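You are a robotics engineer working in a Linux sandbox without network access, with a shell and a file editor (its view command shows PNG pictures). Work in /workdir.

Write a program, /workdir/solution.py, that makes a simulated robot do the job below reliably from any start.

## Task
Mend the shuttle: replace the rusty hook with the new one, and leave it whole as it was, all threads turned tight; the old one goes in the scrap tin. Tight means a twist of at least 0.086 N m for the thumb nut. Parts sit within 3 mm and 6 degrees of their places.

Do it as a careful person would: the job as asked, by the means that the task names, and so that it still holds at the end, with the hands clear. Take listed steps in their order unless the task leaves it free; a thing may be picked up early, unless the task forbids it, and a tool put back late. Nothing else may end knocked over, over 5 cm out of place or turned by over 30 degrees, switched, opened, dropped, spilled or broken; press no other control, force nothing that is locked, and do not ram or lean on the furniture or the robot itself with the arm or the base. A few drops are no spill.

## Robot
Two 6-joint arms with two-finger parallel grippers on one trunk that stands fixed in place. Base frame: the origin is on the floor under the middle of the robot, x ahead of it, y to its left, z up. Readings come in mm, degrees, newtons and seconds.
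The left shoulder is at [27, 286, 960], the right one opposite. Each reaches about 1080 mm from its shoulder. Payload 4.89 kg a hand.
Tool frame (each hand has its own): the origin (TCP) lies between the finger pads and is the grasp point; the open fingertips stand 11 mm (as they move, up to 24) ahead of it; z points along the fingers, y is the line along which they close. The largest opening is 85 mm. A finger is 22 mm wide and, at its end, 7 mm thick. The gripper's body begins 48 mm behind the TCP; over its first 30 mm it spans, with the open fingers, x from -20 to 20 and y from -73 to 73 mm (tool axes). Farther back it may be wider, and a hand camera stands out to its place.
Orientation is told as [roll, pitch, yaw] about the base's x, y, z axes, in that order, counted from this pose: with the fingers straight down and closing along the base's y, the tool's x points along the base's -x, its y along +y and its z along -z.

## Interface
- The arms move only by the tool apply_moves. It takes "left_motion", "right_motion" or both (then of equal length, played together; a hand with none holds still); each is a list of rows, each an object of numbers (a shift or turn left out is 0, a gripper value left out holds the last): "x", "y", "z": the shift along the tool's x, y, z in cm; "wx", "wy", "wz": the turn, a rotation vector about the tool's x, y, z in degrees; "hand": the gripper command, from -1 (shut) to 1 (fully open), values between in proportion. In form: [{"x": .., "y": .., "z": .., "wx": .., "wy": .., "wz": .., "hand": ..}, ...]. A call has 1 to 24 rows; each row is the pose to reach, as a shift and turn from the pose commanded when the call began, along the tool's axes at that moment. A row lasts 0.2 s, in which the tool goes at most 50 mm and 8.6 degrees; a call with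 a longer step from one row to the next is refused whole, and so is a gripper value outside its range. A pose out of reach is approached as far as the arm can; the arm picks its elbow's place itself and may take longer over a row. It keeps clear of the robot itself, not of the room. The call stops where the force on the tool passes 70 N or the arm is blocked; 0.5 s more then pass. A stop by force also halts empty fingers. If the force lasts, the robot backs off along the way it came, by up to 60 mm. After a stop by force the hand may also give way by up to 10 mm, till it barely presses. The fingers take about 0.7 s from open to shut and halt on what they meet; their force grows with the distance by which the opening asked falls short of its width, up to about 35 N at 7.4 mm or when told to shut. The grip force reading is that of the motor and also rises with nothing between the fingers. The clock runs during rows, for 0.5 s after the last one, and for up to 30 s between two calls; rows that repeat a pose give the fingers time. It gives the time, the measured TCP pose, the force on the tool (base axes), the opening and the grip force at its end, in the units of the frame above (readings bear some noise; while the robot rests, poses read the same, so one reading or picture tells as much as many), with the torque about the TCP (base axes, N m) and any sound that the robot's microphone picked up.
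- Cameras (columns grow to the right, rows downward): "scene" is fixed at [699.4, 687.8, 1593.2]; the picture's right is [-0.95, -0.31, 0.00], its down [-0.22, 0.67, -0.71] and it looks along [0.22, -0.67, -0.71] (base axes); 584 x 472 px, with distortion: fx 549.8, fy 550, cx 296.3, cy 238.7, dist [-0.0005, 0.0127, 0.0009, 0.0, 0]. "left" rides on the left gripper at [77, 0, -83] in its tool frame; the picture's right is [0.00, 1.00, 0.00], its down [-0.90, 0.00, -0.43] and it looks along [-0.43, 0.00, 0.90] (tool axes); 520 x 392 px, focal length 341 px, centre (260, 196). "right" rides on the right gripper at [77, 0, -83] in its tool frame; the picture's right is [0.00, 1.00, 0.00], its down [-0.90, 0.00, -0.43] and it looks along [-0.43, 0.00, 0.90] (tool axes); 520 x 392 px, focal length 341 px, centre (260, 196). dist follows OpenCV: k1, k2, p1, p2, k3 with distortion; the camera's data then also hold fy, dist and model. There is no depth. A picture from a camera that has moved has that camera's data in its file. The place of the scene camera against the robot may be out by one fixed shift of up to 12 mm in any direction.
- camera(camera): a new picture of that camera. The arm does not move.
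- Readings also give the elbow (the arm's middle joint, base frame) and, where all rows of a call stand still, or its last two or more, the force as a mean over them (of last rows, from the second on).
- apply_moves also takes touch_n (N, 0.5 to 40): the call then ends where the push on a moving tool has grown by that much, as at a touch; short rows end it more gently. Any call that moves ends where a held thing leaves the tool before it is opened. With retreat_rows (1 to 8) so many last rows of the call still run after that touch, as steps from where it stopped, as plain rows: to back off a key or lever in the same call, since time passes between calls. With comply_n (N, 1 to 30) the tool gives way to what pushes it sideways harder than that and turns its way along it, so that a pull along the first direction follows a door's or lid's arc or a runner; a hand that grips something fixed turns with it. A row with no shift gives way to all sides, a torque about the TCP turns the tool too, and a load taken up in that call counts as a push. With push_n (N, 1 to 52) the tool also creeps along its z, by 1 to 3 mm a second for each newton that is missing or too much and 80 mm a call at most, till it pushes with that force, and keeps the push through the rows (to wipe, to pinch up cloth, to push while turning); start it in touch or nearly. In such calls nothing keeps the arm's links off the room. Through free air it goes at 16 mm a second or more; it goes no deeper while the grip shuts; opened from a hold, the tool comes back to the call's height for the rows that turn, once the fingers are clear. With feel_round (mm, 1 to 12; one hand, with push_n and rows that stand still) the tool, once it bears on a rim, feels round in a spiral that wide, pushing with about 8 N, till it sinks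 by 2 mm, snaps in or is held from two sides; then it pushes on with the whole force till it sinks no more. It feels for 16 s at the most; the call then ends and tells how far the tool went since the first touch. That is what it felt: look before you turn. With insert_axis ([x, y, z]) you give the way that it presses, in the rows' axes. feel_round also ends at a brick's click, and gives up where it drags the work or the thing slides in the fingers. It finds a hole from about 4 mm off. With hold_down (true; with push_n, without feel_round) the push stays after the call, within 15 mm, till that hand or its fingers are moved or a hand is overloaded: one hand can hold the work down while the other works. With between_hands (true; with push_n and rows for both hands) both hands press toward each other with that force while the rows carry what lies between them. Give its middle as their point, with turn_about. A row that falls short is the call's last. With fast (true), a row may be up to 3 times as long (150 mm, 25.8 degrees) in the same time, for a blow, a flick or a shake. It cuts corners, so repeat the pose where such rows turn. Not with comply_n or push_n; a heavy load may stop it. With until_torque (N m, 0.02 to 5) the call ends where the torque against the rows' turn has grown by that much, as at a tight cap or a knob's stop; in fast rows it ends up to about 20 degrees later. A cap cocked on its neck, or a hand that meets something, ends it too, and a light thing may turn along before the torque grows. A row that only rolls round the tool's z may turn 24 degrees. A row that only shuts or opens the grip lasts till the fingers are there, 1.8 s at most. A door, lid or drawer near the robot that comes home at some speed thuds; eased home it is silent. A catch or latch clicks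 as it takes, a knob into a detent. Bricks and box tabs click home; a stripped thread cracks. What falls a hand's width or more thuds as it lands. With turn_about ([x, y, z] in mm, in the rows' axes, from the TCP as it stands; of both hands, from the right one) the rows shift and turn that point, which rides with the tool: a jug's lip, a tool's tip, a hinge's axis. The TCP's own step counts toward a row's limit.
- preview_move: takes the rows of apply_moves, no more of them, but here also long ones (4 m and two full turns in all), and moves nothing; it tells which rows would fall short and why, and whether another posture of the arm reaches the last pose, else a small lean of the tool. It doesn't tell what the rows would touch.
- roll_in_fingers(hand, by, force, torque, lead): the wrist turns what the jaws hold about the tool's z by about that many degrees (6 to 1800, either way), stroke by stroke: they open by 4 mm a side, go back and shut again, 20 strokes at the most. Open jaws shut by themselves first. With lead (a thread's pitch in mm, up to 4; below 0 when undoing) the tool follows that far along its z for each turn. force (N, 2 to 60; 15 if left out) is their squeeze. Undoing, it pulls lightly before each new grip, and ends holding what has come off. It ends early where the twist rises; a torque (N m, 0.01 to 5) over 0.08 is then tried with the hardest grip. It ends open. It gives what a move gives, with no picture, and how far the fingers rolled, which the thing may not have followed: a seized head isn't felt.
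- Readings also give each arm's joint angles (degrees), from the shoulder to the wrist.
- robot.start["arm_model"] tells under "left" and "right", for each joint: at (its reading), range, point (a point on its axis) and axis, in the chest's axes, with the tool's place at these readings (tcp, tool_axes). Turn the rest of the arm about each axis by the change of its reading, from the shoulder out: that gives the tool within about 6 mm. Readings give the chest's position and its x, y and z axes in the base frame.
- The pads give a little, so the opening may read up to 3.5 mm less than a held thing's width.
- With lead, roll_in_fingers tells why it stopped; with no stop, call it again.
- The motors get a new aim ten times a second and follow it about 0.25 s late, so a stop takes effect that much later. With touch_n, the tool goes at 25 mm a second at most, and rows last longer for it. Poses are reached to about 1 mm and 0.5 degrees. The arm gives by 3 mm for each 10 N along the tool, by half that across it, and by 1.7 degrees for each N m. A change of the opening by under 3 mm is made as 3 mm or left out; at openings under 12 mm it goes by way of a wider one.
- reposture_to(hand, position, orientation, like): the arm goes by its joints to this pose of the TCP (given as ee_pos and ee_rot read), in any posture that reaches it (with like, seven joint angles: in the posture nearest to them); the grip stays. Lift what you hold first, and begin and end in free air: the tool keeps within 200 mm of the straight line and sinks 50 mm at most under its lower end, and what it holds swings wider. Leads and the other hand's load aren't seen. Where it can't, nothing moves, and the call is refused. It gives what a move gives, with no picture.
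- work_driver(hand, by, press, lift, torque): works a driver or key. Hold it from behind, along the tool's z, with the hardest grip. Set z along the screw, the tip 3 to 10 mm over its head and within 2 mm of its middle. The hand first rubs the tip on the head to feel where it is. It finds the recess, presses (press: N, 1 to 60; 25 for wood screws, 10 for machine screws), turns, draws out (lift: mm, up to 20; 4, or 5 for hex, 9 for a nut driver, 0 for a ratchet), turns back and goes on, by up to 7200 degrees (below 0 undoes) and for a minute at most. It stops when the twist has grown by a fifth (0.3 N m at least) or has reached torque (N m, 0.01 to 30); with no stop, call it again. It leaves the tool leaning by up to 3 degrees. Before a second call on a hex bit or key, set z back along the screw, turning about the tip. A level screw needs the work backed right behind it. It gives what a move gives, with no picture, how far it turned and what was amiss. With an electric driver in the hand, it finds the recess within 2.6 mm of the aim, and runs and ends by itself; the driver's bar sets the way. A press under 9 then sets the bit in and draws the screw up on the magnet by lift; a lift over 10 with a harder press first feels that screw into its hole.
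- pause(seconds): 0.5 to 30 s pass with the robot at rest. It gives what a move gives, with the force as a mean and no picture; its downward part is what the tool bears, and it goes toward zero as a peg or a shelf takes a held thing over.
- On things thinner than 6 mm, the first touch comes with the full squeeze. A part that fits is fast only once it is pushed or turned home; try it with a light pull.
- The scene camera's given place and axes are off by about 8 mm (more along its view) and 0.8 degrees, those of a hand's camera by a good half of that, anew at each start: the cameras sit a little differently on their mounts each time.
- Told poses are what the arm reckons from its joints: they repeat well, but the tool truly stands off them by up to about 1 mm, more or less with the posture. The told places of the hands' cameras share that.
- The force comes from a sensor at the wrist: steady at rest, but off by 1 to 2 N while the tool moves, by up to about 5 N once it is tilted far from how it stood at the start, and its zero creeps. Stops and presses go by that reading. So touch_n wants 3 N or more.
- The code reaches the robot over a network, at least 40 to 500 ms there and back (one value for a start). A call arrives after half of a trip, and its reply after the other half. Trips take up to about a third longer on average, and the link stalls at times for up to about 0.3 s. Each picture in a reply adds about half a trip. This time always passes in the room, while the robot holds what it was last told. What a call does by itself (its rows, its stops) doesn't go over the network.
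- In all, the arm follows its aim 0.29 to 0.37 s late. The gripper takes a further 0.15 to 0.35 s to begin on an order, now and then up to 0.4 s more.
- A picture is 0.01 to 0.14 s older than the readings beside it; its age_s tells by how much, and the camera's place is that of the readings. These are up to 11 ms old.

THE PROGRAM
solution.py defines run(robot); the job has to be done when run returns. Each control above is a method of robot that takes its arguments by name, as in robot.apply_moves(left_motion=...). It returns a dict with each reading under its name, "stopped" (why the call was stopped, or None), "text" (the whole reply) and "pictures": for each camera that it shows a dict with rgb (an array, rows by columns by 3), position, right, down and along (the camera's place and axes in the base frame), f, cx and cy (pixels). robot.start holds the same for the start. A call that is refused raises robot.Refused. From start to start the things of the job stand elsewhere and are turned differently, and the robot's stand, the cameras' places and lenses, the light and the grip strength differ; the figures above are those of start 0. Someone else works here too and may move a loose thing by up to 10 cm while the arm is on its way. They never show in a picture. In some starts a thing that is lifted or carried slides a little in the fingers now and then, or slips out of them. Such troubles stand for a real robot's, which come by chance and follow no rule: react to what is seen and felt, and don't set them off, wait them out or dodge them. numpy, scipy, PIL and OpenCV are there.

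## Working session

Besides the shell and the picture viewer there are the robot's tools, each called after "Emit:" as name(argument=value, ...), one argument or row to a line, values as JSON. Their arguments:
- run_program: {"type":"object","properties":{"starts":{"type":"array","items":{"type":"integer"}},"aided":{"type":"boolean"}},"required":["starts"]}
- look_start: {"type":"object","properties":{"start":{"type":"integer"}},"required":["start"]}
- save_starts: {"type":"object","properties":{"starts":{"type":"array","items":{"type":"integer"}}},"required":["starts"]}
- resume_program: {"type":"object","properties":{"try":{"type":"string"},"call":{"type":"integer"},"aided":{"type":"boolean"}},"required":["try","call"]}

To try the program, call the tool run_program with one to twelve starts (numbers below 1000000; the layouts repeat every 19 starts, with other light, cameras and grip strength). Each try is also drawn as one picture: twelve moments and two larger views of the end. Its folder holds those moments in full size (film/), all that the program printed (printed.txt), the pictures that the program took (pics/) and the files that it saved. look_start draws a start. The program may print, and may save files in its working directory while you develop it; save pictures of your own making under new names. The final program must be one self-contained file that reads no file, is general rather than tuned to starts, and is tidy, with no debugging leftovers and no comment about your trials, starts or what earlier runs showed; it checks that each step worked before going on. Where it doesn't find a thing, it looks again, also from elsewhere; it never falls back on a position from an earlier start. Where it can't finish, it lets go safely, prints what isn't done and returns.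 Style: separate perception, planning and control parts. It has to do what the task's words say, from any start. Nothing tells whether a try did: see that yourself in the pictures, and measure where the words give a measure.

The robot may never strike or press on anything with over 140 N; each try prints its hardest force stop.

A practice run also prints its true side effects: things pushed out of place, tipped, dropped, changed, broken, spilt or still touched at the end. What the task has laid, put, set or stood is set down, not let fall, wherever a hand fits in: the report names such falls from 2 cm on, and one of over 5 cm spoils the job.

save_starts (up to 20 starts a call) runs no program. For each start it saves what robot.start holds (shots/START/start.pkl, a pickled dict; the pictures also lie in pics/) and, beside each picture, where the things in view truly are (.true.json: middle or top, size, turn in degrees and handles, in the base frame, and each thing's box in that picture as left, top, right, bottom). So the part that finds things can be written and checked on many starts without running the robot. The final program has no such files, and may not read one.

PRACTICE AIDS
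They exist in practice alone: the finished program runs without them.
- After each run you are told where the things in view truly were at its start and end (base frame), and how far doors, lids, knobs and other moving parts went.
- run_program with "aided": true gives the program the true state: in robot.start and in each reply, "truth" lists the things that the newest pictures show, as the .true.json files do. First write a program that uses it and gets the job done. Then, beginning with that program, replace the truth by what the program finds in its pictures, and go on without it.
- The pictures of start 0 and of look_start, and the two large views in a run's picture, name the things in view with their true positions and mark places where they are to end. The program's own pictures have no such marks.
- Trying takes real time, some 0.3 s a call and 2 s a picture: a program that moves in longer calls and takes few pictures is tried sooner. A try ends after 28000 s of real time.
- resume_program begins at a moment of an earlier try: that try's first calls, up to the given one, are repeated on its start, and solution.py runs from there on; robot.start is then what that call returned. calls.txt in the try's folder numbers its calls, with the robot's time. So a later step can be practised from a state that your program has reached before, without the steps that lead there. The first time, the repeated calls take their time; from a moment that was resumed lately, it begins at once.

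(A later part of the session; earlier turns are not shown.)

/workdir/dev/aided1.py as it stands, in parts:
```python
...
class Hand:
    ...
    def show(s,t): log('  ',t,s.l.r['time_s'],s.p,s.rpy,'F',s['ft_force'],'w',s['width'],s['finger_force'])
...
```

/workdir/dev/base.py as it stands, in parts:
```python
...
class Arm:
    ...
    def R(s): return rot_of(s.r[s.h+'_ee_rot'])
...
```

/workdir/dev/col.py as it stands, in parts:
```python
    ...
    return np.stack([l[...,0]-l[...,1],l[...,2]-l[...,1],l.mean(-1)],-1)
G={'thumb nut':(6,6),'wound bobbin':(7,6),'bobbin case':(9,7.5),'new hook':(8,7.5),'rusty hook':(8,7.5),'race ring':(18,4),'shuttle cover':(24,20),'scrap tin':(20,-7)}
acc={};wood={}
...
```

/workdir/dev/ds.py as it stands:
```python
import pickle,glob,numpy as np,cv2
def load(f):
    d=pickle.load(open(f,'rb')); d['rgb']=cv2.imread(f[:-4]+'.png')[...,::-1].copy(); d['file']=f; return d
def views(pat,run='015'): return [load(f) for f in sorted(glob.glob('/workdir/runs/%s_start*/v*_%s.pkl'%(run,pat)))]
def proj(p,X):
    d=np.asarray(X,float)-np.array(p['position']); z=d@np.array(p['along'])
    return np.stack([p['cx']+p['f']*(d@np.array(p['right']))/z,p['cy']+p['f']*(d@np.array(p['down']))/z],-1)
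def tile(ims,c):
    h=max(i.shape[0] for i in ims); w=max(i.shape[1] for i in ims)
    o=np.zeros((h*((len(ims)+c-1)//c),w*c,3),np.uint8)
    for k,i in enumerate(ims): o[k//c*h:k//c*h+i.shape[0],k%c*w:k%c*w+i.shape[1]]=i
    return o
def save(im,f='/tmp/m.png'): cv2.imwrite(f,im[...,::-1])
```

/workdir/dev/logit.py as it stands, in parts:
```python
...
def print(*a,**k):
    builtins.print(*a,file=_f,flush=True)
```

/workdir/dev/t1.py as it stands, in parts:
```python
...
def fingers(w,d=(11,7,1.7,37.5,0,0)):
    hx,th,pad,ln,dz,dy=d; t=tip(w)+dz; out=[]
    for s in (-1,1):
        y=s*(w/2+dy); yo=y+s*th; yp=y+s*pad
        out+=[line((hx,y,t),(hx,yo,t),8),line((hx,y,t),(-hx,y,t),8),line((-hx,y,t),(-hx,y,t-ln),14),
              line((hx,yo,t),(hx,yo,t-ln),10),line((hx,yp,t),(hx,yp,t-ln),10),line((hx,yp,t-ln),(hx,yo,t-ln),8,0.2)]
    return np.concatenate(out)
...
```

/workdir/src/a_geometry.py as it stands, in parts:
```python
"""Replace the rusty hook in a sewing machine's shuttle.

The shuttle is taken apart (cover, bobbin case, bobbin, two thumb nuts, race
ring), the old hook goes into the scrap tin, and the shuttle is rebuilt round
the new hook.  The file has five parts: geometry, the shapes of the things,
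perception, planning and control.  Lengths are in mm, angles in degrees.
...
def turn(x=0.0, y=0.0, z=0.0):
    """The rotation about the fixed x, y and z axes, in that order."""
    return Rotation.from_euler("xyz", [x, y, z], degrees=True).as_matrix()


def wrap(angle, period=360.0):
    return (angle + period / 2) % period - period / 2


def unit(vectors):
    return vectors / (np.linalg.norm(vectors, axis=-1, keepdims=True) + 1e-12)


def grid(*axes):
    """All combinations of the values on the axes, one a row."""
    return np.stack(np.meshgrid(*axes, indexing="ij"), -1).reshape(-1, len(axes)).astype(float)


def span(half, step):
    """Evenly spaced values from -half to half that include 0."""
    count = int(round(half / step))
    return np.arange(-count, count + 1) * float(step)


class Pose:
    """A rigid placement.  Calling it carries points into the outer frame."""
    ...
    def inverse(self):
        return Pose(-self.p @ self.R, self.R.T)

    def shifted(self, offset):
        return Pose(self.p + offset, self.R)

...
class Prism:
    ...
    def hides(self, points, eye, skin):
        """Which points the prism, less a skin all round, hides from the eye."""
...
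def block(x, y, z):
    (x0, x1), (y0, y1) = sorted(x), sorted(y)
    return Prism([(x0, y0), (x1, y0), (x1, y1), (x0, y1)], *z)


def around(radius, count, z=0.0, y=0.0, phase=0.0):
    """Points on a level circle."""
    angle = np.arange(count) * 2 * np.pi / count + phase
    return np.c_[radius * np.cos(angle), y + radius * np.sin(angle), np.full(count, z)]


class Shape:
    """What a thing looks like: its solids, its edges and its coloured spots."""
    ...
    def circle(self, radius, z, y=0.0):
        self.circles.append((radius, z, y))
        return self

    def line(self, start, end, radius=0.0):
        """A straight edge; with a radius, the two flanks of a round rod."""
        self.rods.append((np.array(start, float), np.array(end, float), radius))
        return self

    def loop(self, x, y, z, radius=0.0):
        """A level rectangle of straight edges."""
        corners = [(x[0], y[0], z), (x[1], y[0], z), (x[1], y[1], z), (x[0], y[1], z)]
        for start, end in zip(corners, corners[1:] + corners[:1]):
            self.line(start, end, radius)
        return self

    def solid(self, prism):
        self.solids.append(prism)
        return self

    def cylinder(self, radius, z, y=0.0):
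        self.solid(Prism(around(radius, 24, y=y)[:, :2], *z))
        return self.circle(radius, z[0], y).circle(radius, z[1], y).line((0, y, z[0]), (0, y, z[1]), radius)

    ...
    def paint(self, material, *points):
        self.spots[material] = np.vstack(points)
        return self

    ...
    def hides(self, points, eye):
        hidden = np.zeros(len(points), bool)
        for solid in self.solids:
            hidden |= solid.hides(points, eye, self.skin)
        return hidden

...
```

View /tmp/m.png

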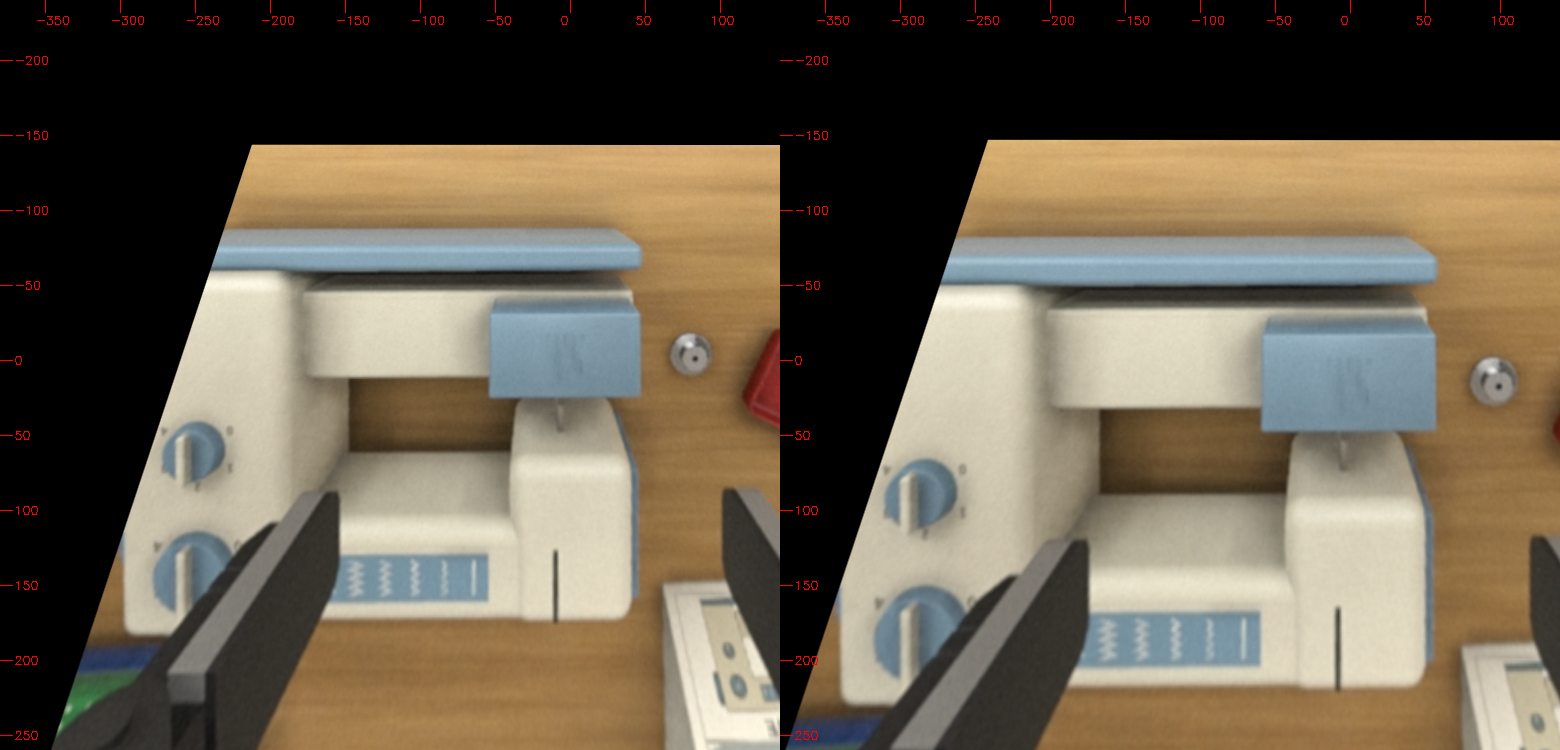

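```bash
cd /workdir/src; cat > b_shapes.py <<'E'
# =============================================================================
# The shapes of the things
# =============================================================================
@dataclass
class Kind:
    """A sort of loose part.  Its frame lies in its middle, with z up its axis."""

    shape: Shape
    height: float
    width: float                # between the flats by which it is gripped
    flats: tuple                # a yaw of the tool that meets them, and their period
    depth: float                # how far down from its top the fingertips go
    symmetry: float             # the turn after which it looks the same; 0 if round
    reversible: bool = False    # whether either face may be up


def hook_kind(material):
    shape = Shape().cylinder(19.0, (-7.5, -2.5)).cylinder(12.0, (-2.5, 7.5))
    shape.circle(2.8, 7.5).circle(2.8, -7.5)
    shape.paint(material, around(7.5, 12, 7.5), around(16, 12, -2.5), around(8, 8, -7.5), around(15, 12, -7.5))
    return Kind(shape, 15, 22.8, (0, 36), 9.2, 0)


def ring_kind():
    shape = Shape().cylinder(25.0, (-4, 4)).box((-9, 9), (-47, 47), (-4, 4))
    shape.rods = [rod for rod in shape.rods if rod[0][1] != -rod[1][1] or not rod[0][1]]
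    for z in (-4, 4):
        shape.circle(13.0, z).circle(2.9, z, -38).circle(2.9, z, 38)
        for x, side in itertools.product((-9, 9), (-1, 1)):
            shape.line((x, 24 * side, z), (x, 47 * side, z))
    ears = grid((-5.5, 5.5), (-43, -30, 30, 43), (-4, 4))
    shape.paint("black", around(19, 12, 4), around(19, 12, -4), ears)
    return Kind(shape, 8, 49.0, (11.25, 22.5), 7.3, 180, reversible=True)


def nut_kind():
    shape = Shape().cylinder(9.0, (-6, 6)).circle(2.8, 6).circle(2.8, -6)
    shape.paint("brass", around(6, 10, 6), around(6, 10, -6), around(9, 10))
    return Kind(shape, 12, 16.8, (22.5, 45), 11.0, 0, reversible=True)


def bobbin_kind():
    shape = Shape().cylinder(10.0, (-6, 6)).circle(2.8, 6).circle(2.8, -6)
    shape.paint("steel", around(6.5, 10, 6), around(6.5, 10, -6)).paint("red", around(10, 12))
    return Kind(shape, 12, 18.6, (22.5, 45), 11.0, 0, reversible=True)


def case_kind():
    shape = Shape().cylinder(12.5, (-7.5, 7.5)).circle(11.0, -7.5).loop((-3, 3), (-8.5, 8.5), 7.5)
    shape.paint("steel", around(9.5, 12, 7.5), around(4, 4, 7.5))
    return Kind(shape, 15, 24.0, (15, 30), 13.0, 180)


def cover_kind():
    shape = Shape().box((-29, 29), (-52, 52), (-20, 20), 2.0)
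    for y in (-12, -6, 0, 6, 12):
        shape.line((-16, y, 20), (16, y, 20))
    shape.paint("blue", grid((-22, 22), span(44, 22), (-20, 20)), grid((-29, 29), span(40, 20), (0,)),
                grid(span(20, 20), (-52, 52), (0,)))
    return Kind(shape, 40, 58.0, (0, 180), 22.0, 180)


def tin_kind():
    shape = Shape().box((-42.5, 42.5), (-55, 55), (-11, 11))
    shape.paint("red", grid(span(30, 15), span(42, 14), (11,)))
    return Kind(shape, 22, 85.0, (0, 180), 0.0, 180)


def machine_shape():
    """The sewing machine, which lies on its side.  Its frame lies on the table
    under the shuttle's pin, with y along the free arm and x toward the head."""
    shape = Shape(skin=0.5)
    shape.box((-72, -52), (-340, 60), (0, 120), 5).box((-31, 31), (-200, 53), (0, 90), 3)
    shape.box((75, 208), (-35, 50), (0, 110), 10).box((125, 205), (-200, -35), (0, 105), 10)
    shape.box((-52, 210), (-330, -195), (0, 112), 12)
    shape.paint("blue", grid((-62,), span(180, 20) - 140, (120,)), grid((-72,), span(180, 20) - 140, (60,)))
    return shape


def race_shape():
    """The fixed race with its pin and two studs, in the machine's frame."""
    shape = Shape().cylinder(23.0, (90, 99)).circle(19.3, 99).cylinder(2.5, (99, 120.3))
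    for side in (-1, 1):
        shape.box((-9, 9), sorted((22 * side, 47 * side)), (90, 99)).cylinder(2.5, (99, 117), 38 * side)
    return shape


def fingertip(opening):
    """How far the fingertips stand ahead of the tool point."""
    return np.interp(opening, (0, 12, 25, 38, 50, 58, 70, 85), (23.7, 23.9, 23.6, 22.6, 20.9, 19.2, 16, 11))


def pad_shape(opening):
    """The edges of the finger pads that the hand's camera sees, in the tool frame."""
    shape, tip = Shape(), fingertip(opening)
    for side in (-1, 1):
        inner, rubber, outer = side * (opening / 2 + np.array([0, 1.58, 6.63]))
        root = tip - 37.1
        shape.line((10.96, inner, tip), (-10.96, inner, tip)).line((-10.96, inner, tip), (-10.96, inner, root))
        shape.line((10.96, outer, tip - 3), (10.96, outer, root)).line((10.96, rubber, tip - 3), (10.96, rubber, root))
        shape.line((10.96, rubber, root), (10.96, outer, root))
    return shape


def finger_shape(opening):
    """The fingers with their links, in the tool frame."""
    shape, tip, half = Shape(skin=-0.5), fingertip(opening), opening / 2
    for side in (-1, 1):
        shape.solid(block((-11, 11), (side * half, side * (half + 7.5)), (tip - 38, tip)))
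        shape.solid(block((-11, 11), (side * half, side * (half + 14)), (tip - 60, tip - 14)))
        shape.solid(block((-18, 18), (side * half, side * max(64, half + 31)), (-70, tip - 40)))
    return shape


HAND_BODY = (block((-20, 20), (-66, 66), (-85, -45)), block((-55, 97), (-28, 28), (-118, -78)),
             block((-45, 45), (-45, 45), (-200, -92)))
CAMERA_MOUNT = Pose((77, 0, -83), turn(y=-25.5) @ turn(z=90))
MACHINE, RACE, TIN = machine_shape(), race_shape(), tin_kind()
TIN_FLOOR = 4.0


E
cat > c_perception.py <<'E'
# =============================================================================
# Perception
# =============================================================================
# A colour is log(red/green), log(blue/green) and log(brightness), each less
# that of the table's wood.  A material is a range of each, with soft ends.
WOOD = np.array([0.24, -0.43, 4.85])
MATERIALS = {
    "wood": ((-0.06, 0.06), (-0.10, 0.12), (-0.70, 0.40)),
    "steel": ((-0.27, -0.06), (0.20, 0.47), (-0.70, 0.80)),
    "black": ((-0.32, -0.14), (0.32, 0.56), (-2.50, -0.55)),
    "brass": ((-0.10, 0.25), (-1.50, -0.28), (-1.20, 0.60)),
    "rust": ((0.15, 0.38), (0.00, 0.25), (-1.50, -0.30)),
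    "red": ((0.48, 1.40), (0.15, 0.60), (-1.50, 0.10)),
    "blue": ((-0.55, -0.31), (0.46, 0.68), (-0.80, 0.60)),
    "paper": ((-0.27, -0.14), (0.26, 0.48), (0.00, 0.90)),
}
SOFTNESS = np.array([0.04, 0.06, 0.2])


def sample(image, pixels):
    """The image at fractional pixels; 0 outside it."""
    flat = np.asarray(pixels, np.float32).reshape(-1, 2)
    padded = np.zeros((len(flat) // 1024 + 1, 1024, 2), np.float32)
    padded.reshape(-1, 2)[:len(flat)] = flat
    values = cv2.remap(image, padded, None, cv2.INTER_LINEAR).reshape((-1,) + image.shape[2:])
    return values[:len(flat)].reshape(pixels.shape[:-1] + image.shape[2:])


class View:
    """One picture of a hand's camera, with the pose it was taken from."""

    def __init__(self, picture, tool, opening, mount):
        self.tool, self.camera, self.fingers = tool, tool * mount, finger_shape(opening)
        self.focal = picture["f"]
        self.centre = np.array([picture["cx"], picture["cy"]]) - 0.5
        smooth = cv2.GaussianBlur(np.asarray(picture["rgb"], np.float32), (0, 0), 0.7)
        self.size = np.array(smooth.shape[1::-1])
        self.dx, self.dy = cv2.Sobel(smooth, -1, 1, 0) / 8, cv2.Sobel(smooth, -1, 0, 1) / 8
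        xx, yy, xy = (self.dx ** 2).sum(2), (self.dy ** 2).sum(2), (self.dx * self.dy).sum(2)
        self.grain = np.dstack([xx - yy, 2 * xy]) / (xx + yy + 20)[..., None]
        self.soft_grain = cv2.GaussianBlur(self.grain, (0, 0), 1.2)
        level = np.log(smooth + 6)
        colour = np.dstack([level[..., 0] - level[..., 1], level[..., 2] - level[..., 1], level.mean(2)])
        woody = colour[(np.abs(colour - WOOD) < (0.1, 0.15, 0.5)).all(2)]
        self.colour = colour - (np.median(woody, 0) if len(woody) > 5000 else WOOD)
        self.likeness = {}

    def like(self, material):
        """How much each pixel looks like the material, from 0 to 1."""
        if material not in self.likeness:
            low, high = np.array(MATERIALS[material]).T
            beyond = (self.colour - np.clip(self.colour, low, high)) / SOFTNESS
            self.likeness[material] = np.exp(-0.5 * (beyond ** 2).sum(2)).astype(np.float32)
        return self.likeness[material]

    def project(self, points):
        seen = (points - self.camera.p) @ self.camera.R
        return self.centre + self.focal * seen[..., :2] / np.maximum(seen[..., 2:], 1.0)

    def on_level(self, pixels, z):
        """Where the rays through the pixels meet the height z."""
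        rays = np.c_[(pixels - self.centre) / self.focal, np.ones(len(pixels))] @ self.camera.R.T
        return self.camera.p + rays * (z - self.camera.p[2]) / np.minimum(rays[:, 2:], -0.1)

    def mm_per_pixel(self, point):
        return max((point - self.camera.p) @ self.camera.R[:, 2], 50.0) / self.focal

    def shows(self, points, others):
        """Which points lie in the picture, behind neither fingers nor other things."""
        pixels = self.project(points)
        shown = ((pixels > 2) & (pixels < self.size - 3)).all(1)
        for shape, pose in [(self.fingers, self.tool), *others]:
            back = pose.inverse()
            shown[shown] = ~shape.hides(back(points[shown]), back(self.camera.p))
        return shown

    def outline(self, shape, pose, others, spacing=4.0):
        """The shape's edge pieces that this picture should show, in the shape's frame,
        and the share of them that nothing else hides."""
        pieces = shape.edges(pose.inverse()(self.camera.p), spacing * self.mm_per_pixel(pose(shape.rods[0][0])))
        shown = self.shows(pose(pieces[:, 0]), others)
        return pieces[shown], shown.mean() if len(shown) else 0.0

    def spots(self, shape, pose, others):
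        """The shape's coloured spots that this picture should show, by material."""
        eye = pose.inverse()(self.camera.p)
        return {material: points[~shape.hides(points, eye) & self.shows(pose(points), others)]
                for material, points in shape.spots.items()}

    def trace(self, pieces):
        """The pixels of edge pieces and the directions across them."""
        ends = self.project(pieces)
        along = unit(ends[..., 1, :] - ends[..., 0, :])
        return ends[..., 0, :], np.stack([along[..., 1], -along[..., 0]], -1)

    def snap(self, pixels, across, reach):
        """The nearest true edges across the expected ones, and their strengths."""
        steps = span(reach, 0.25)
        probes = pixels[:, None] + across[:, None] * steps[:, None]
        slope = np.linalg.norm(sample(self.dx, probes) * across[:, None, :1]
                               + sample(self.dy, probes) * across[:, None, 1:], axis=-1)
        peaks = np.zeros(slope.shape)
        peaks[:, 1:-1] = slope[:, 1:-1] * ((slope[:, 1:-1] >= slope[:, :-2]) & (slope[:, 1:-1] > slope[:, 2:]))
        best = np.argmax(np.sqrt(peaks) * np.exp(-(steps / reach) ** 2), 1)
        strength = peaks[np.arange(len(best)), best]
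        weight = np.clip(slope - 0.6 * strength[:, None], 0, None) * (np.abs(steps - steps[best, None]) < 1.6)
        offset = (weight * steps).sum(1) / (weight.sum(1) + 1e-9)
        return pixels + across * offset[:, None], strength


@dataclass
class Sighting:
    """A pose and how well the pictures bear it out."""

    pose: Pose
    edges: float = 0.0
    colour: float = 0.0
    shown: float = 0.0

    @property
    def score(self):
        return self.edges * (0.3 + 0.7 * self.colour) * min(1.0, self.shown / 0.5)


def agreement(views, shape, pose, others, shifts, soft=False):
    """For the pose and each shift of it: how well edges and colours agree with
    the pictures, and how much of the shape they show."""
    edges, colours, shares = [np.zeros((len(shifts), 0))], [np.zeros((len(shifts), 0))], []
    for view in views:
        pieces, share = view.outline(shape, pose, others, 6.0 if soft else 3.0)
        across = view.trace(pose(pieces))[1]
        doubled = np.c_[across[:, 0] ** 2 - across[:, 1] ** 2, 2 * across.prod(1)]
        grain = sample(view.soft_grain if soft else view.grain, view.project(pose(pieces[:, 0]) + shifts[:, None]))
        edges.append((grain * doubled).sum(2))
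        shares.append(share)
        for material, points in view.spots(shape, pose, others).items():
            colours.append(sample(view.like(material), view.project(pose(points) + shifts[:, None])))
    edges, colours = np.hstack(edges), np.hstack(colours)
    colour = colours.mean(1) if colours.shape[1] else np.full(len(shifts), 0.7)
    return np.clip(edges.sum(1) / max(edges.shape[1], 1), 0, 1), colour, max(shares)


def rate(views, shape, pose, others, shifts=np.zeros((1, 3)), soft=False):
    """The best sighting among shifts of a pose."""
    edges, colour, shown = agreement(views, shape, pose, others, shifts, soft)
    best = np.argmax(edges * (0.3 + 0.7 * colour))
    return Sighting(pose.shifted(shifts[best]), edges[best], colour[best], shown)


def refine(sights, start, spread, axes=np.eye(3), reaches=(4.0, 2.5, 1.5, 1.5)):
    """Fit one pose to the edges in (view, shape, other things) sights.  The spread
    is how far it may stray from the start: three shifts and three turns along the axes."""
    def placed(change):
        return Pose(start.p + axes @ change[:3],
                    Rotation.from_rotvec(axes @ change[3:], degrees=True).as_matrix() @ start.R)

    change, firmness = np.zeros(6), 1 / np.array(spread, float) ** 2
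    for reach in reaches:
        pose, matches = placed(change), []
        for view, shape, others in sights:
            pieces = view.outline(shape, pose, others, 3.0)[0]
            pixels, across = view.trace(pose(pieces))
            matches.append((view, pieces[:, 0], across, *view.snap(pixels, across, reach)))
        trust = np.concatenate([np.clip(match[4] / 10, 0, 1) for match in matches])

        def misses(change):
            pose = placed(change)
            return np.concatenate([((view.project(pose(points)) - found) * across).sum(1)
                                   for view, points, across, found, _ in matches])

        for _ in range(3):
            miss = misses(change)
            slope = np.stack([(misses(change + step) - miss) * 1e3 for step in np.eye(6) * 1e-3], 1)
            weight = trust / (1 + (miss / (0.3 * reach)) ** 2)
            change -= np.linalg.solve(slope.T @ (slope * weight[:, None]) + np.diag(firmness),
                                      slope.T @ (weight * miss) + firmness * change)
    return placed(change)


def calibrate_mount(pictures):
    """Where a camera truly sits on its hand, from (picture, opening) pairs of its own fingers."""
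    sights = []
    for picture, opening in pictures:
        view = View(picture, Pose(), opening, CAMERA_MOUNT)
        view.fingers = Shape()
        sights.append((view, pad_shape(opening), []))
    shifts = grid(span(8, 1), span(8, 0.5), span(8, 1))
    fit = sum(agreement([view], shape, Pose(), [], shifts, soft=True)[0] for view, shape, _ in sights)
    pads = refine(sights, Pose(shifts[np.argmax(fit)]), (4, 4, 4, 0.5, 0.5, 0.5), reaches=(4, 3, 2, 1.5, 1.5))
    return pads.inverse() * CAMERA_MOUNT


E
cd /workdir; cat > dev/lib.py <<'E'
import sys,glob,os; sys.path.insert(0,'/workdir/dev')
from ds import load,views as dsviews,tile,save
import pickle
for _f in sorted(glob.glob('/workdir/src/[a-z]_*.py')): exec(compile(open(_f).read(),_f,'exec'))
np.set_printoptions(suppress=True,precision=2,linewidth=170)
R0=np.diag([-1.,1,-1])
def pic(d): return dict(d['pic'],rgb=d['rgb'])
def toolpose(d): return Pose(d['p'],turn(*d['rpy'])@R0)
_m={}
def mount(run,side):
    f='/workdir/runs/%s/mount_%s.pkl'%(run,side)
    if (run,side) not in _m:
        if os.path.exists(f): _m[run,side]=Pose(*pickle.load(open(f,'rb')))
        else:
            ds=[d for d in map(load,sorted(glob.glob('/workdir/runs/%s/v*_cal.pkl'%run))) if d['side']==side]
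            m=_m[run,side]=calibrate_mount([(pic(d),d['w']) for d in ds]); pickle.dump((m.p,m.R),open(f,'wb'))
    return _m[run,side]
def view(d,m=None): return View(pic(d),toolpose(d),d['w'],m or mount(d['file'].split('/')[3],d['side']))
def get(run,pat): return [load(f) for f in sorted(glob.glob('/workdir/runs/%s/v*_%s.pkl'%(run,pat)))]
RUNS=[r.split('/')[-1] for r in sorted(glob.glob('/workdir/runs/01[45]_start*'))]
def tpose(t): return Pose(t['centre'],turn(z=t['yaw']+90))
def truth(d,name,near=None):
    c=[t for t in d['truth'] if name in t['name'] and 'centre' in t]; near=d['p'] if near is None else near
    return min(c,key=lambda t:np.linalg.norm(np.array(t['centre'][:2])-near[:2])) if c else None
def overlay(d,v,items,scale=3,box=None):
    box=box or (0,0,520,392); im=cv2.resize(d['rgb'][box[1]:box[3],box[0]:box[2]],None,fx=scale,fy=scale,interpolation=cv2.INTER_CUBIC)
    for k,(sh,po) in enumerate(items):
        pc=v.outline(sh,po,[it for j,it in enumerate(items) if j!=k],4)[0]
        for p in v.project(po(pc[:,0])):
            p=(p-box[:2]+0.5)*scale-0.5; cv2.circle(im,(int(p[0]*16),int(p[1]*16)),18,(0,255,0),-1,cv2.LINE_AA,4)
    return im
def around_px(v,p,h):
    u=v.project(np.array(p,float)).astype(int); u=np.clip(u,h,[520-h,392-h]); return (u[0]-h,u[1]-h,u[0]+h,u[1]+h)
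def dm(m):
    return np.r_[m.p-CAMERA_MOUNT.p,Rotation.from_matrix(m.R@CAMERA_MOUNT.R.T).as_rotvec(degrees=True)]
E
cat > /tmp/t.py <<'E'
exec(open('/workdir/dev/lib.py').read())
import time
print(CAMERA_MOUNT.R.T)
for r in RUNS:
    t=time.time(); print(r,dm(mount(r,'right')),dm(mount(r,'left')),round(time.time()-t,1))
E
python3 /tmp/t.py
```

```text
[[ 0.    1.    0.  ]
 [-0.9   0.   -0.43]
 [-0.43  0.    0.9 ]]
014_start1 [ 2.68 -2.13 -3.87 -0.24  0.09  0.21] [ 3.03 -5.65 -3.84 -0.11  0.05  0.05] 0.7
015_start12 [-2.26  2.4  -0.26 -0.25  0.16  0.03] [1.03 5.86 7.93 0.03 0.05 0.21] 0.7
015_start13 [-0.13 -2.77  4.83 -0.39  0.8   0.14] [-4.63 -1.62 -1.53 -0.46  0.47 -0.15] 0.7
015_start15 [-4.66 -3.68 -1.42 -0.   -0.21 -0.45] [-1.7  -0.52 -6.73  0.18  0.02 -0.29] 0.7
015_start16 [ 2.36 -3.98 -2.19 -0.66  0.06  0.07] [-0.27  4.24 -0.24 -0.2   0.32 -0.44] 0.7
015_start18 [ 0.71 -4.16 -6.87 -0.12 -0.24  0.32] [ 1.03 -2.7   7.99  0.16  0.64  0.12] 0.7
015_start2 [ 5.13 -4.13 -1.97  0.49  0.07 -0.15] [-2.72  1.51  3.74 -0.    0.34 -0.01] 0.7
015_start3 [ 3.86 -0.98 -5.78 -0.13  0.06  0.03] [-1.05 -2.34  4.37  0.1   0.14  0.22] 0.7
015_start4 [-8.25 -0.41  3.91  0.09  0.72 -0.24] [ 1.24 -3.41 -0.59  0.08  0.25 -0.27] 0.7
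015_start5 [-1.25 -0.56  1.09 -0.14 -0.27 -0.29] [-1.52  4.68 -2.64 -0.13 -0.2   0.19] 0.7
015_start6 [ 1.11  0.98 -3.22 -0.41  0.21  0.02] [-1.8   3.68  7.01 -0.42  0.32 -0.05] 0.7
015_start7 [-4.36  0.94  2.23 -0.33 -0.37  0.34] [-1.5  -1.77 -1.71  0.03  0.37  0.23] 0.7
015_start8 [ 2.62 -0.02 -2.52 -0.18 -0.5   0.37] [-0.89 -6.91 -1.3   0.06  0.13 -0.1 ] 0.7
```

```bash
cd /workdir; sed -i 's/shifts = grid(span(8, 1), span(8, 0.5), span(8, 1))/shifts = grid(span(12, 1), span(12, 0.5), span(12, 1.5))/' src/c_perception.py; cat >> dev/lib.py <<'E'
K={'nut':(nut_kind(),'thumb nut'),'bobbin':(bobbin_kind(),'wound bobbin'),'case':(case_kind(),'bobbin case'),'new':(hook_kind('steel'),'new hook'),'old':(hook_kind('rust'),'rusty hook'),'ring':(ring_kind(),'race ring'),'cover':(cover_kind(),'shuttle cover')}
def per_edge(v,sh,po,others=(),reach=2.5):
    out={}
    items=[('c',c) for c in sh.circles]+[('r',r) for r in sh.rods]
    for k,(t,e) in enumerate(items):
        s=Shape(sh.skin); s.solids=sh.solids; s.circles=[e] if t=='c' else []; s.rods=[e] if t=='r' else []
        eye=po.inverse()(v.camera.p); pc=s.edges(eye,3*v.mm_per_pixel(po.p)); pc=pc[v.shows(po(pc[:,0]),others)]
        if len(pc)<3: continue
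        px,n=v.trace(po(pc)); q,st=v.snap(px,n,reach)
        if t=='c':
            c=np.array([0,e[2],e[1]]); d=unit(pc[:,0]-c); dr=((v.project(po(pc[:,0]+d*0.1))-px)*n).sum(1)/0.1; dz=((v.project(po(pc[:,0]+UP*0.1))-px)*n).sum(1)/0.1
            out['c r%.1f z%.1f y%.0f'%e]=np.c_[dr,dz,((q-px)*n).sum(1),st]
        else:
            d=pc[:,0]-(e[0]+e[1])/2 if e[2] and abs(e[0][0])+abs(e[1][0])==0 else pc[:,0].copy(); w=unit(e[1]-e[0]); d=d-np.outer(d@w,w); d[:,2]=0; d=unit(d)
            dr=((v.project(po(pc[:,0]+d*0.1))-px)*n).sum(1)/0.1; dz=((v.project(po(pc[:,0]+UP*0.1))-px)*n).sum(1)/0.1
            out['l %s %s'%(e[0],e[1])]=np.c_[dr,dz,((q-px)*n).sum(1),st]
    return out
def report(acc):
    for k,a in acc.items():
        a=np.concatenate(a); w=np.clip(a[:,3]/10,0,1); x=np.zeros(2)
        for _ in range(8):
            W=w/(1+((a[:,2]-a[:,:2]@x)/0.5)**2); x=np.linalg.solve(a[:,:2].T@(a[:,:2]*W[:,None])+np.diag([1,len(a)*0.02]),a[:,:2].T@(W*a[:,2]))
        print('    ',k,'n',len(a),'dr,dz',x,'str %.0f'%np.median(a[:,3]),'mad %.2f'%np.median(abs(a[:,2]-a[:,:2]@x)))
E
cat > /tmp/t.py <<'E'
exec(open('/workdir/dev/lib.py').read())
ims=[]
for key,(kind,name) in K.items():
    acc={}; err=[]
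    for r in RUNS:
        for i,d in enumerate(get(r,'put_'+key)+get(r,'lift_'+key)):
            t=truth(d,name)
            if t is None or t['tilt']>3 or np.linalg.norm(np.array(t['centre'][:2])-d['p'][:2])>8 or (d['tag'][0]=='l' and d['w']<10): continue
            v=view(d); p0=tpose(t)
            if d['tag'][0]=='p':
                if p0.p[2]-kind.height/2>742: continue
                p0.p[2]=740+kind.height/2
            s=rate([v],kind.shape,p0,[],grid(span(3,.5),span(3,.5),[0]),soft=True)
            p=refine([(v,kind.shape,[])],s.pose,(3,3,0.2 if d['tag'][0]=='p' else 0.5,.1,.1,3))
            s=rate([v],kind.shape,p,[])
            if d['tag'][0]=='p': err.append(np.r_[p.p-p0.p,wrap(p.yaw-p0.yaw),s.edges,s.colour])
            for k,a in per_edge(v,kind.shape,p).items(): acc.setdefault(k,[]).append(a)
            if r=='015_start8' and i==0: ims.append(overlay(d,v,[(kind.shape,p)],*((5,around_px(v,p.p,45)) if kind.width<40 else (1.7,around_px(v,p.p,132)))))
    print(key,len(err),np.mean(err,0),np.std(err,0)); report(acc)
save(tile(ims,4))
E
python3 /tmp/t.py
```

```text
nut 26 [-0.1   0.56 -0.02  0.18  0.72  0.92] [0.43 0.56 0.01 0.12 0.03 0.02]
     c r9.0 z-6.0 y0 n 1477 dr,dz [-0.09 -0.05] str 27 mad 0.34
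     c r9.0 z6.0 y0 n 2743 dr,dz [-0.33 -0.24] str 24 mad 0.90
     c r2.8 z6.0 y0 n 968 dr,dz [-0.2  -0.65] str 81 mad 0.46
     l [ 0.  0. -6.] [0. 0. 6.] n 508 dr,dz [-0.03  0.  ] str 22 mad 0.25
bobbin 13 [ 0.02 -0.27  0.07  0.29  0.88  0.77] [0.4  0.62 0.01 0.19 0.01 0.03]
     c r10.0 z-6.0 y0 n 766 dr,dz [0.09 0.29] str 24 mad 0.28
     c r10.0 z6.0 y0 n 1463 dr,dz [ 0.16 -0.02] str 42 mad 0.20
     c r2.8 z6.0 y0 n 485 dr,dz [ 0.05 -0.02] str 72 mad 0.16
     l [ 0.  0. -6.] [0. 0. 6.] n 210 dr,dz [ 0.15 -0.  ] str 55 mad 0.34
case 13 [ 0.   -0.48 -0.04 -0.09  0.72  1.  ] [0.43 0.44 0.01 0.25 0.02 0.  ]
     c r12.5 z-7.5 y0 n 1023 dr,dz [-0.31  0.68] str 10 mad 0.50
     c r12.5 z7.5 y0 n 1911 dr,dz [-0.28 -0.49] str 26 mad 0.48
     l [ 0.   0.  -7.5] [0.  0.  7.5] n 268 dr,dz [-0.29  0.  ] str 14 mad 0.82
     l [-3.  -8.5  7.5] [ 3.  -8.5  7.5] n 157 dr,dz [0.49 0.89] str 32 mad 0.26
     l [ 3.  -8.5  7.5] [3.  8.5 7.5] n 462 dr,dz [0.04 0.23] str 40 mad 0.11
     l [3.  8.5 7.5] [-3.   8.5  7.5] n 157 dr,dz [ 1.   -0.01] str 2 mad 0.53
     l [-3.   8.5  7.5] [-3.  -8.5  7.5] n 462 dr,dz [ 0.03 -0.15] str 49 mad 0.08
new 11 [-0.62  0.1   0.03 -0.02  0.59  0.97] [0.4  0.74 0.03 0.41 0.05 0.08]
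     c r19.0 z-7.5 y0 n 1388 dr,dz [0.04 0.24] str 12 mad 0.48
     c r19.0 z-2.5 y0 n 1805 dr,dz [0.37 0.11] str 24 mad 0.57
     c r12.0 z-2.5 y0 n 917 dr,dz [-0.17  0.59] str 15 mad 0.69
     c r12.0 z7.5 y0 n 1762 dr,dz [-0.11  0.05] str 27 mad 0.46
     c r2.8 z7.5 y0 n 471 dr,dz [0.11 0.76] str 67 mad 0.39
     l [ 0.   0.  -7.5] [ 0.   0.  -2.5] n 74 dr,dz [ 0.35 -0.  ] str 3 mad 1.20
     l [ 0.   0.  -2.5] [0.  0.  7.5] n 159 dr,dz [-0.01 -0.  ] str 30 mad 0.52
old 12 [-0.66 -0.52  0.05  0.48  0.62  1.  ] [0.57 0.56 0.03 0.48 0.03 0.  ]
     c r19.0 z-7.5 y0 n 1497 dr,dz [0.39 0.82] str 24 mad 0.27
     c r19.0 z-2.5 y0 n 1992 dr,dz [0.48 0.07] str 12 mad 0.55
     c r12.0 z-2.5 y0 n 978 dr,dz [-0.19  0.42] str 5 mad 0.47
     c r12.0 z7.5 y0 n 1900 dr,dz [-0.09 -0.01] str 13 mad 0.44
     c r2.8 z7.5 y0 n 523 dr,dz [0.16 0.74] str 24 mad 0.28
     l [ 0.   0.  -7.5] [ 0.   0.  -2.5] n 72 dr,dz [0.53 0.  ] str 25 mad 0.82
     l [ 0.   0.  -2.5] [0.  0.  7.5] n 156 dr,dz [-0.07  0.  ] str 15 mad 0.66
ring 13 [-0.14  0.42 -0.23  0.1   0.8   1.  ] [0.4  0.55 0.16 0.19 0.02 0.  ]
     c r25.0 z-4.0 y0 n 1672 dr,dz [-0.2  -0.31] str 29 mad 0.19
     c r25.0 z4.0 y0 n 4637 dr,dz [-0.03 -0.05] str 16 mad 0.26
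     c r13.0 z4.0 y0 n 2666 dr,dz [-0.08 -0.06] str 21 mad 0.18
     c r2.9 z4.0 y-38 n 580 dr,dz [ 0.13 -0.03] str 20 mad 0.17
     c r2.9 z4.0 y38 n 580 dr,dz [-0.15  0.12] str 19 mad 0.16
     l [ 0.  0. -4.] [0. 0. 4.] n 45 dr,dz [ 0.22 -0.  ] str 32 mad 0.25
     l [ -9. -47.  -4.] [ -9. -47.   4.] n 243 dr,dz [-0.04 -0.  ] str 46 mad 0.11
     l [  9. -47.  -4.] [  9. -47.   4.] n 243 dr,dz [-0.01  0.  ] str 33 mad 0.16
     l [ 9. 47. -4.] [ 9. 47.  4.] n 33 dr,dz [0.27 0.  ] str 51 mad 0.19
     l [ -9. -47.  -4.] [  9. -47.  -4.] n 570 dr,dz [ 0.01 -0.03] str 25 mad 0.12
     l [ -9. -47.   4.] [  9. -47.   4.] n 570 dr,dz [-0.03 -0.13] str 13 mad 0.09
     l [ 9. 47.  4.] [-9. 47.  4.] n 570 dr,dz [-0.28  0.25] str 56 mad 0.15
     l [  9. -24.  -4.] [  9. -47.  -4.] n 56 dr,dz [0.21 0.  ] str 22 mad 0.23
     l [ 9. 24. -4.] [ 9. 47. -4.] n 42 dr,dz [0.34 0.01] str 51 mad 0.25
     l [ -9. -24.   4.] [ -9. -47.   4.] n 739 dr,dz [0.11 0.06] str 44 mad 0.28
     l [-9. 24.  4.] [-9. 47.  4.] n 739 dr,dz [0.11 0.03] str 58 mad 0.23
     l [  9. -24.   4.] [  9. -47.   4.] n 739 dr,dz [0.14 0.03] str 33 mad 0.33
     l [ 9. 24.  4.] [ 9. 47.  4.] n 739 dr,dz [0.12 0.06] str 54 mad 0.24
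     l [-9. 47. -4.] [-9. 47.  4.] n 203 dr,dz [ 0.47 -0.  ] str 60 mad 0.21
     l [ -9. -24.  -4.] [ -9. -47.  -4.] n 407 dr,dz [0.23 0.28] str 44 mad 0.33
     l [-9. 24. -4.] [-9. 47. -4.] n 308 dr,dz [0.36 0.24] str 51 mad 0.25
cover 13 [-0.03  0.34 -0.32  0.07  0.91  0.84] [0.51 0.76 0.31 0.26 0.02 0.04]
     l [-27. -50. -18.] [-27. -50.  18.] n 989 dr,dz [ 0.01 -0.  ] str 23 mad 0.13
     l [ 27. -50. -18.] [ 27. -50.  18.] n 989 dr,dz [-0.  0.] str 23 mad 0.11
     l [-27. -50. -18.] [ 27. -50. -18.] n 1489 dr,dz [-0.02 -0.05] str 20 mad 0.15
     l [-27. -50.  18.] [ 27. -50.  18.] n 1489 dr,dz [-0.39 -0.07] str 4 mad 0.62
     l [ 27. -50.  18.] [27. 50. 18.] n 2300 dr,dz [-0.05  0.1 ] str 23 mad 0.15
     l [27. 50. 18.] [-27.  50.  18.] n 1166 dr,dz [-0.13  0.21] str 24 mad 0.16
     l [-27.  50.  18.] [-27. -50.  18.] n 2303 dr,dz [-0.05  0.09] str 26 mad 0.11
     l [-16. -12.  20.] [ 16. -12.  20.] n 874 dr,dz [ 0.08 -0.09] str 18 mad 0.22
     l [-16.  -6.  20.] [16. -6. 20.] n 874 dr,dz [0.13 0.05] str 23 mad 0.18
     l [-16.   0.  20.] [16.  0. 20.] n 874 dr,dz [-0.   -0.05] str 24 mad 0.17
     l [-16.   6.  20.] [16.  6. 20.] n 874 dr,dz [-0.15  0.17] str 27 mad 0.12
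     l [-16.  12.  20.] [16. 12. 20.] n 874 dr,dz [-0.08  0.15] str 30 mad 0.12
```

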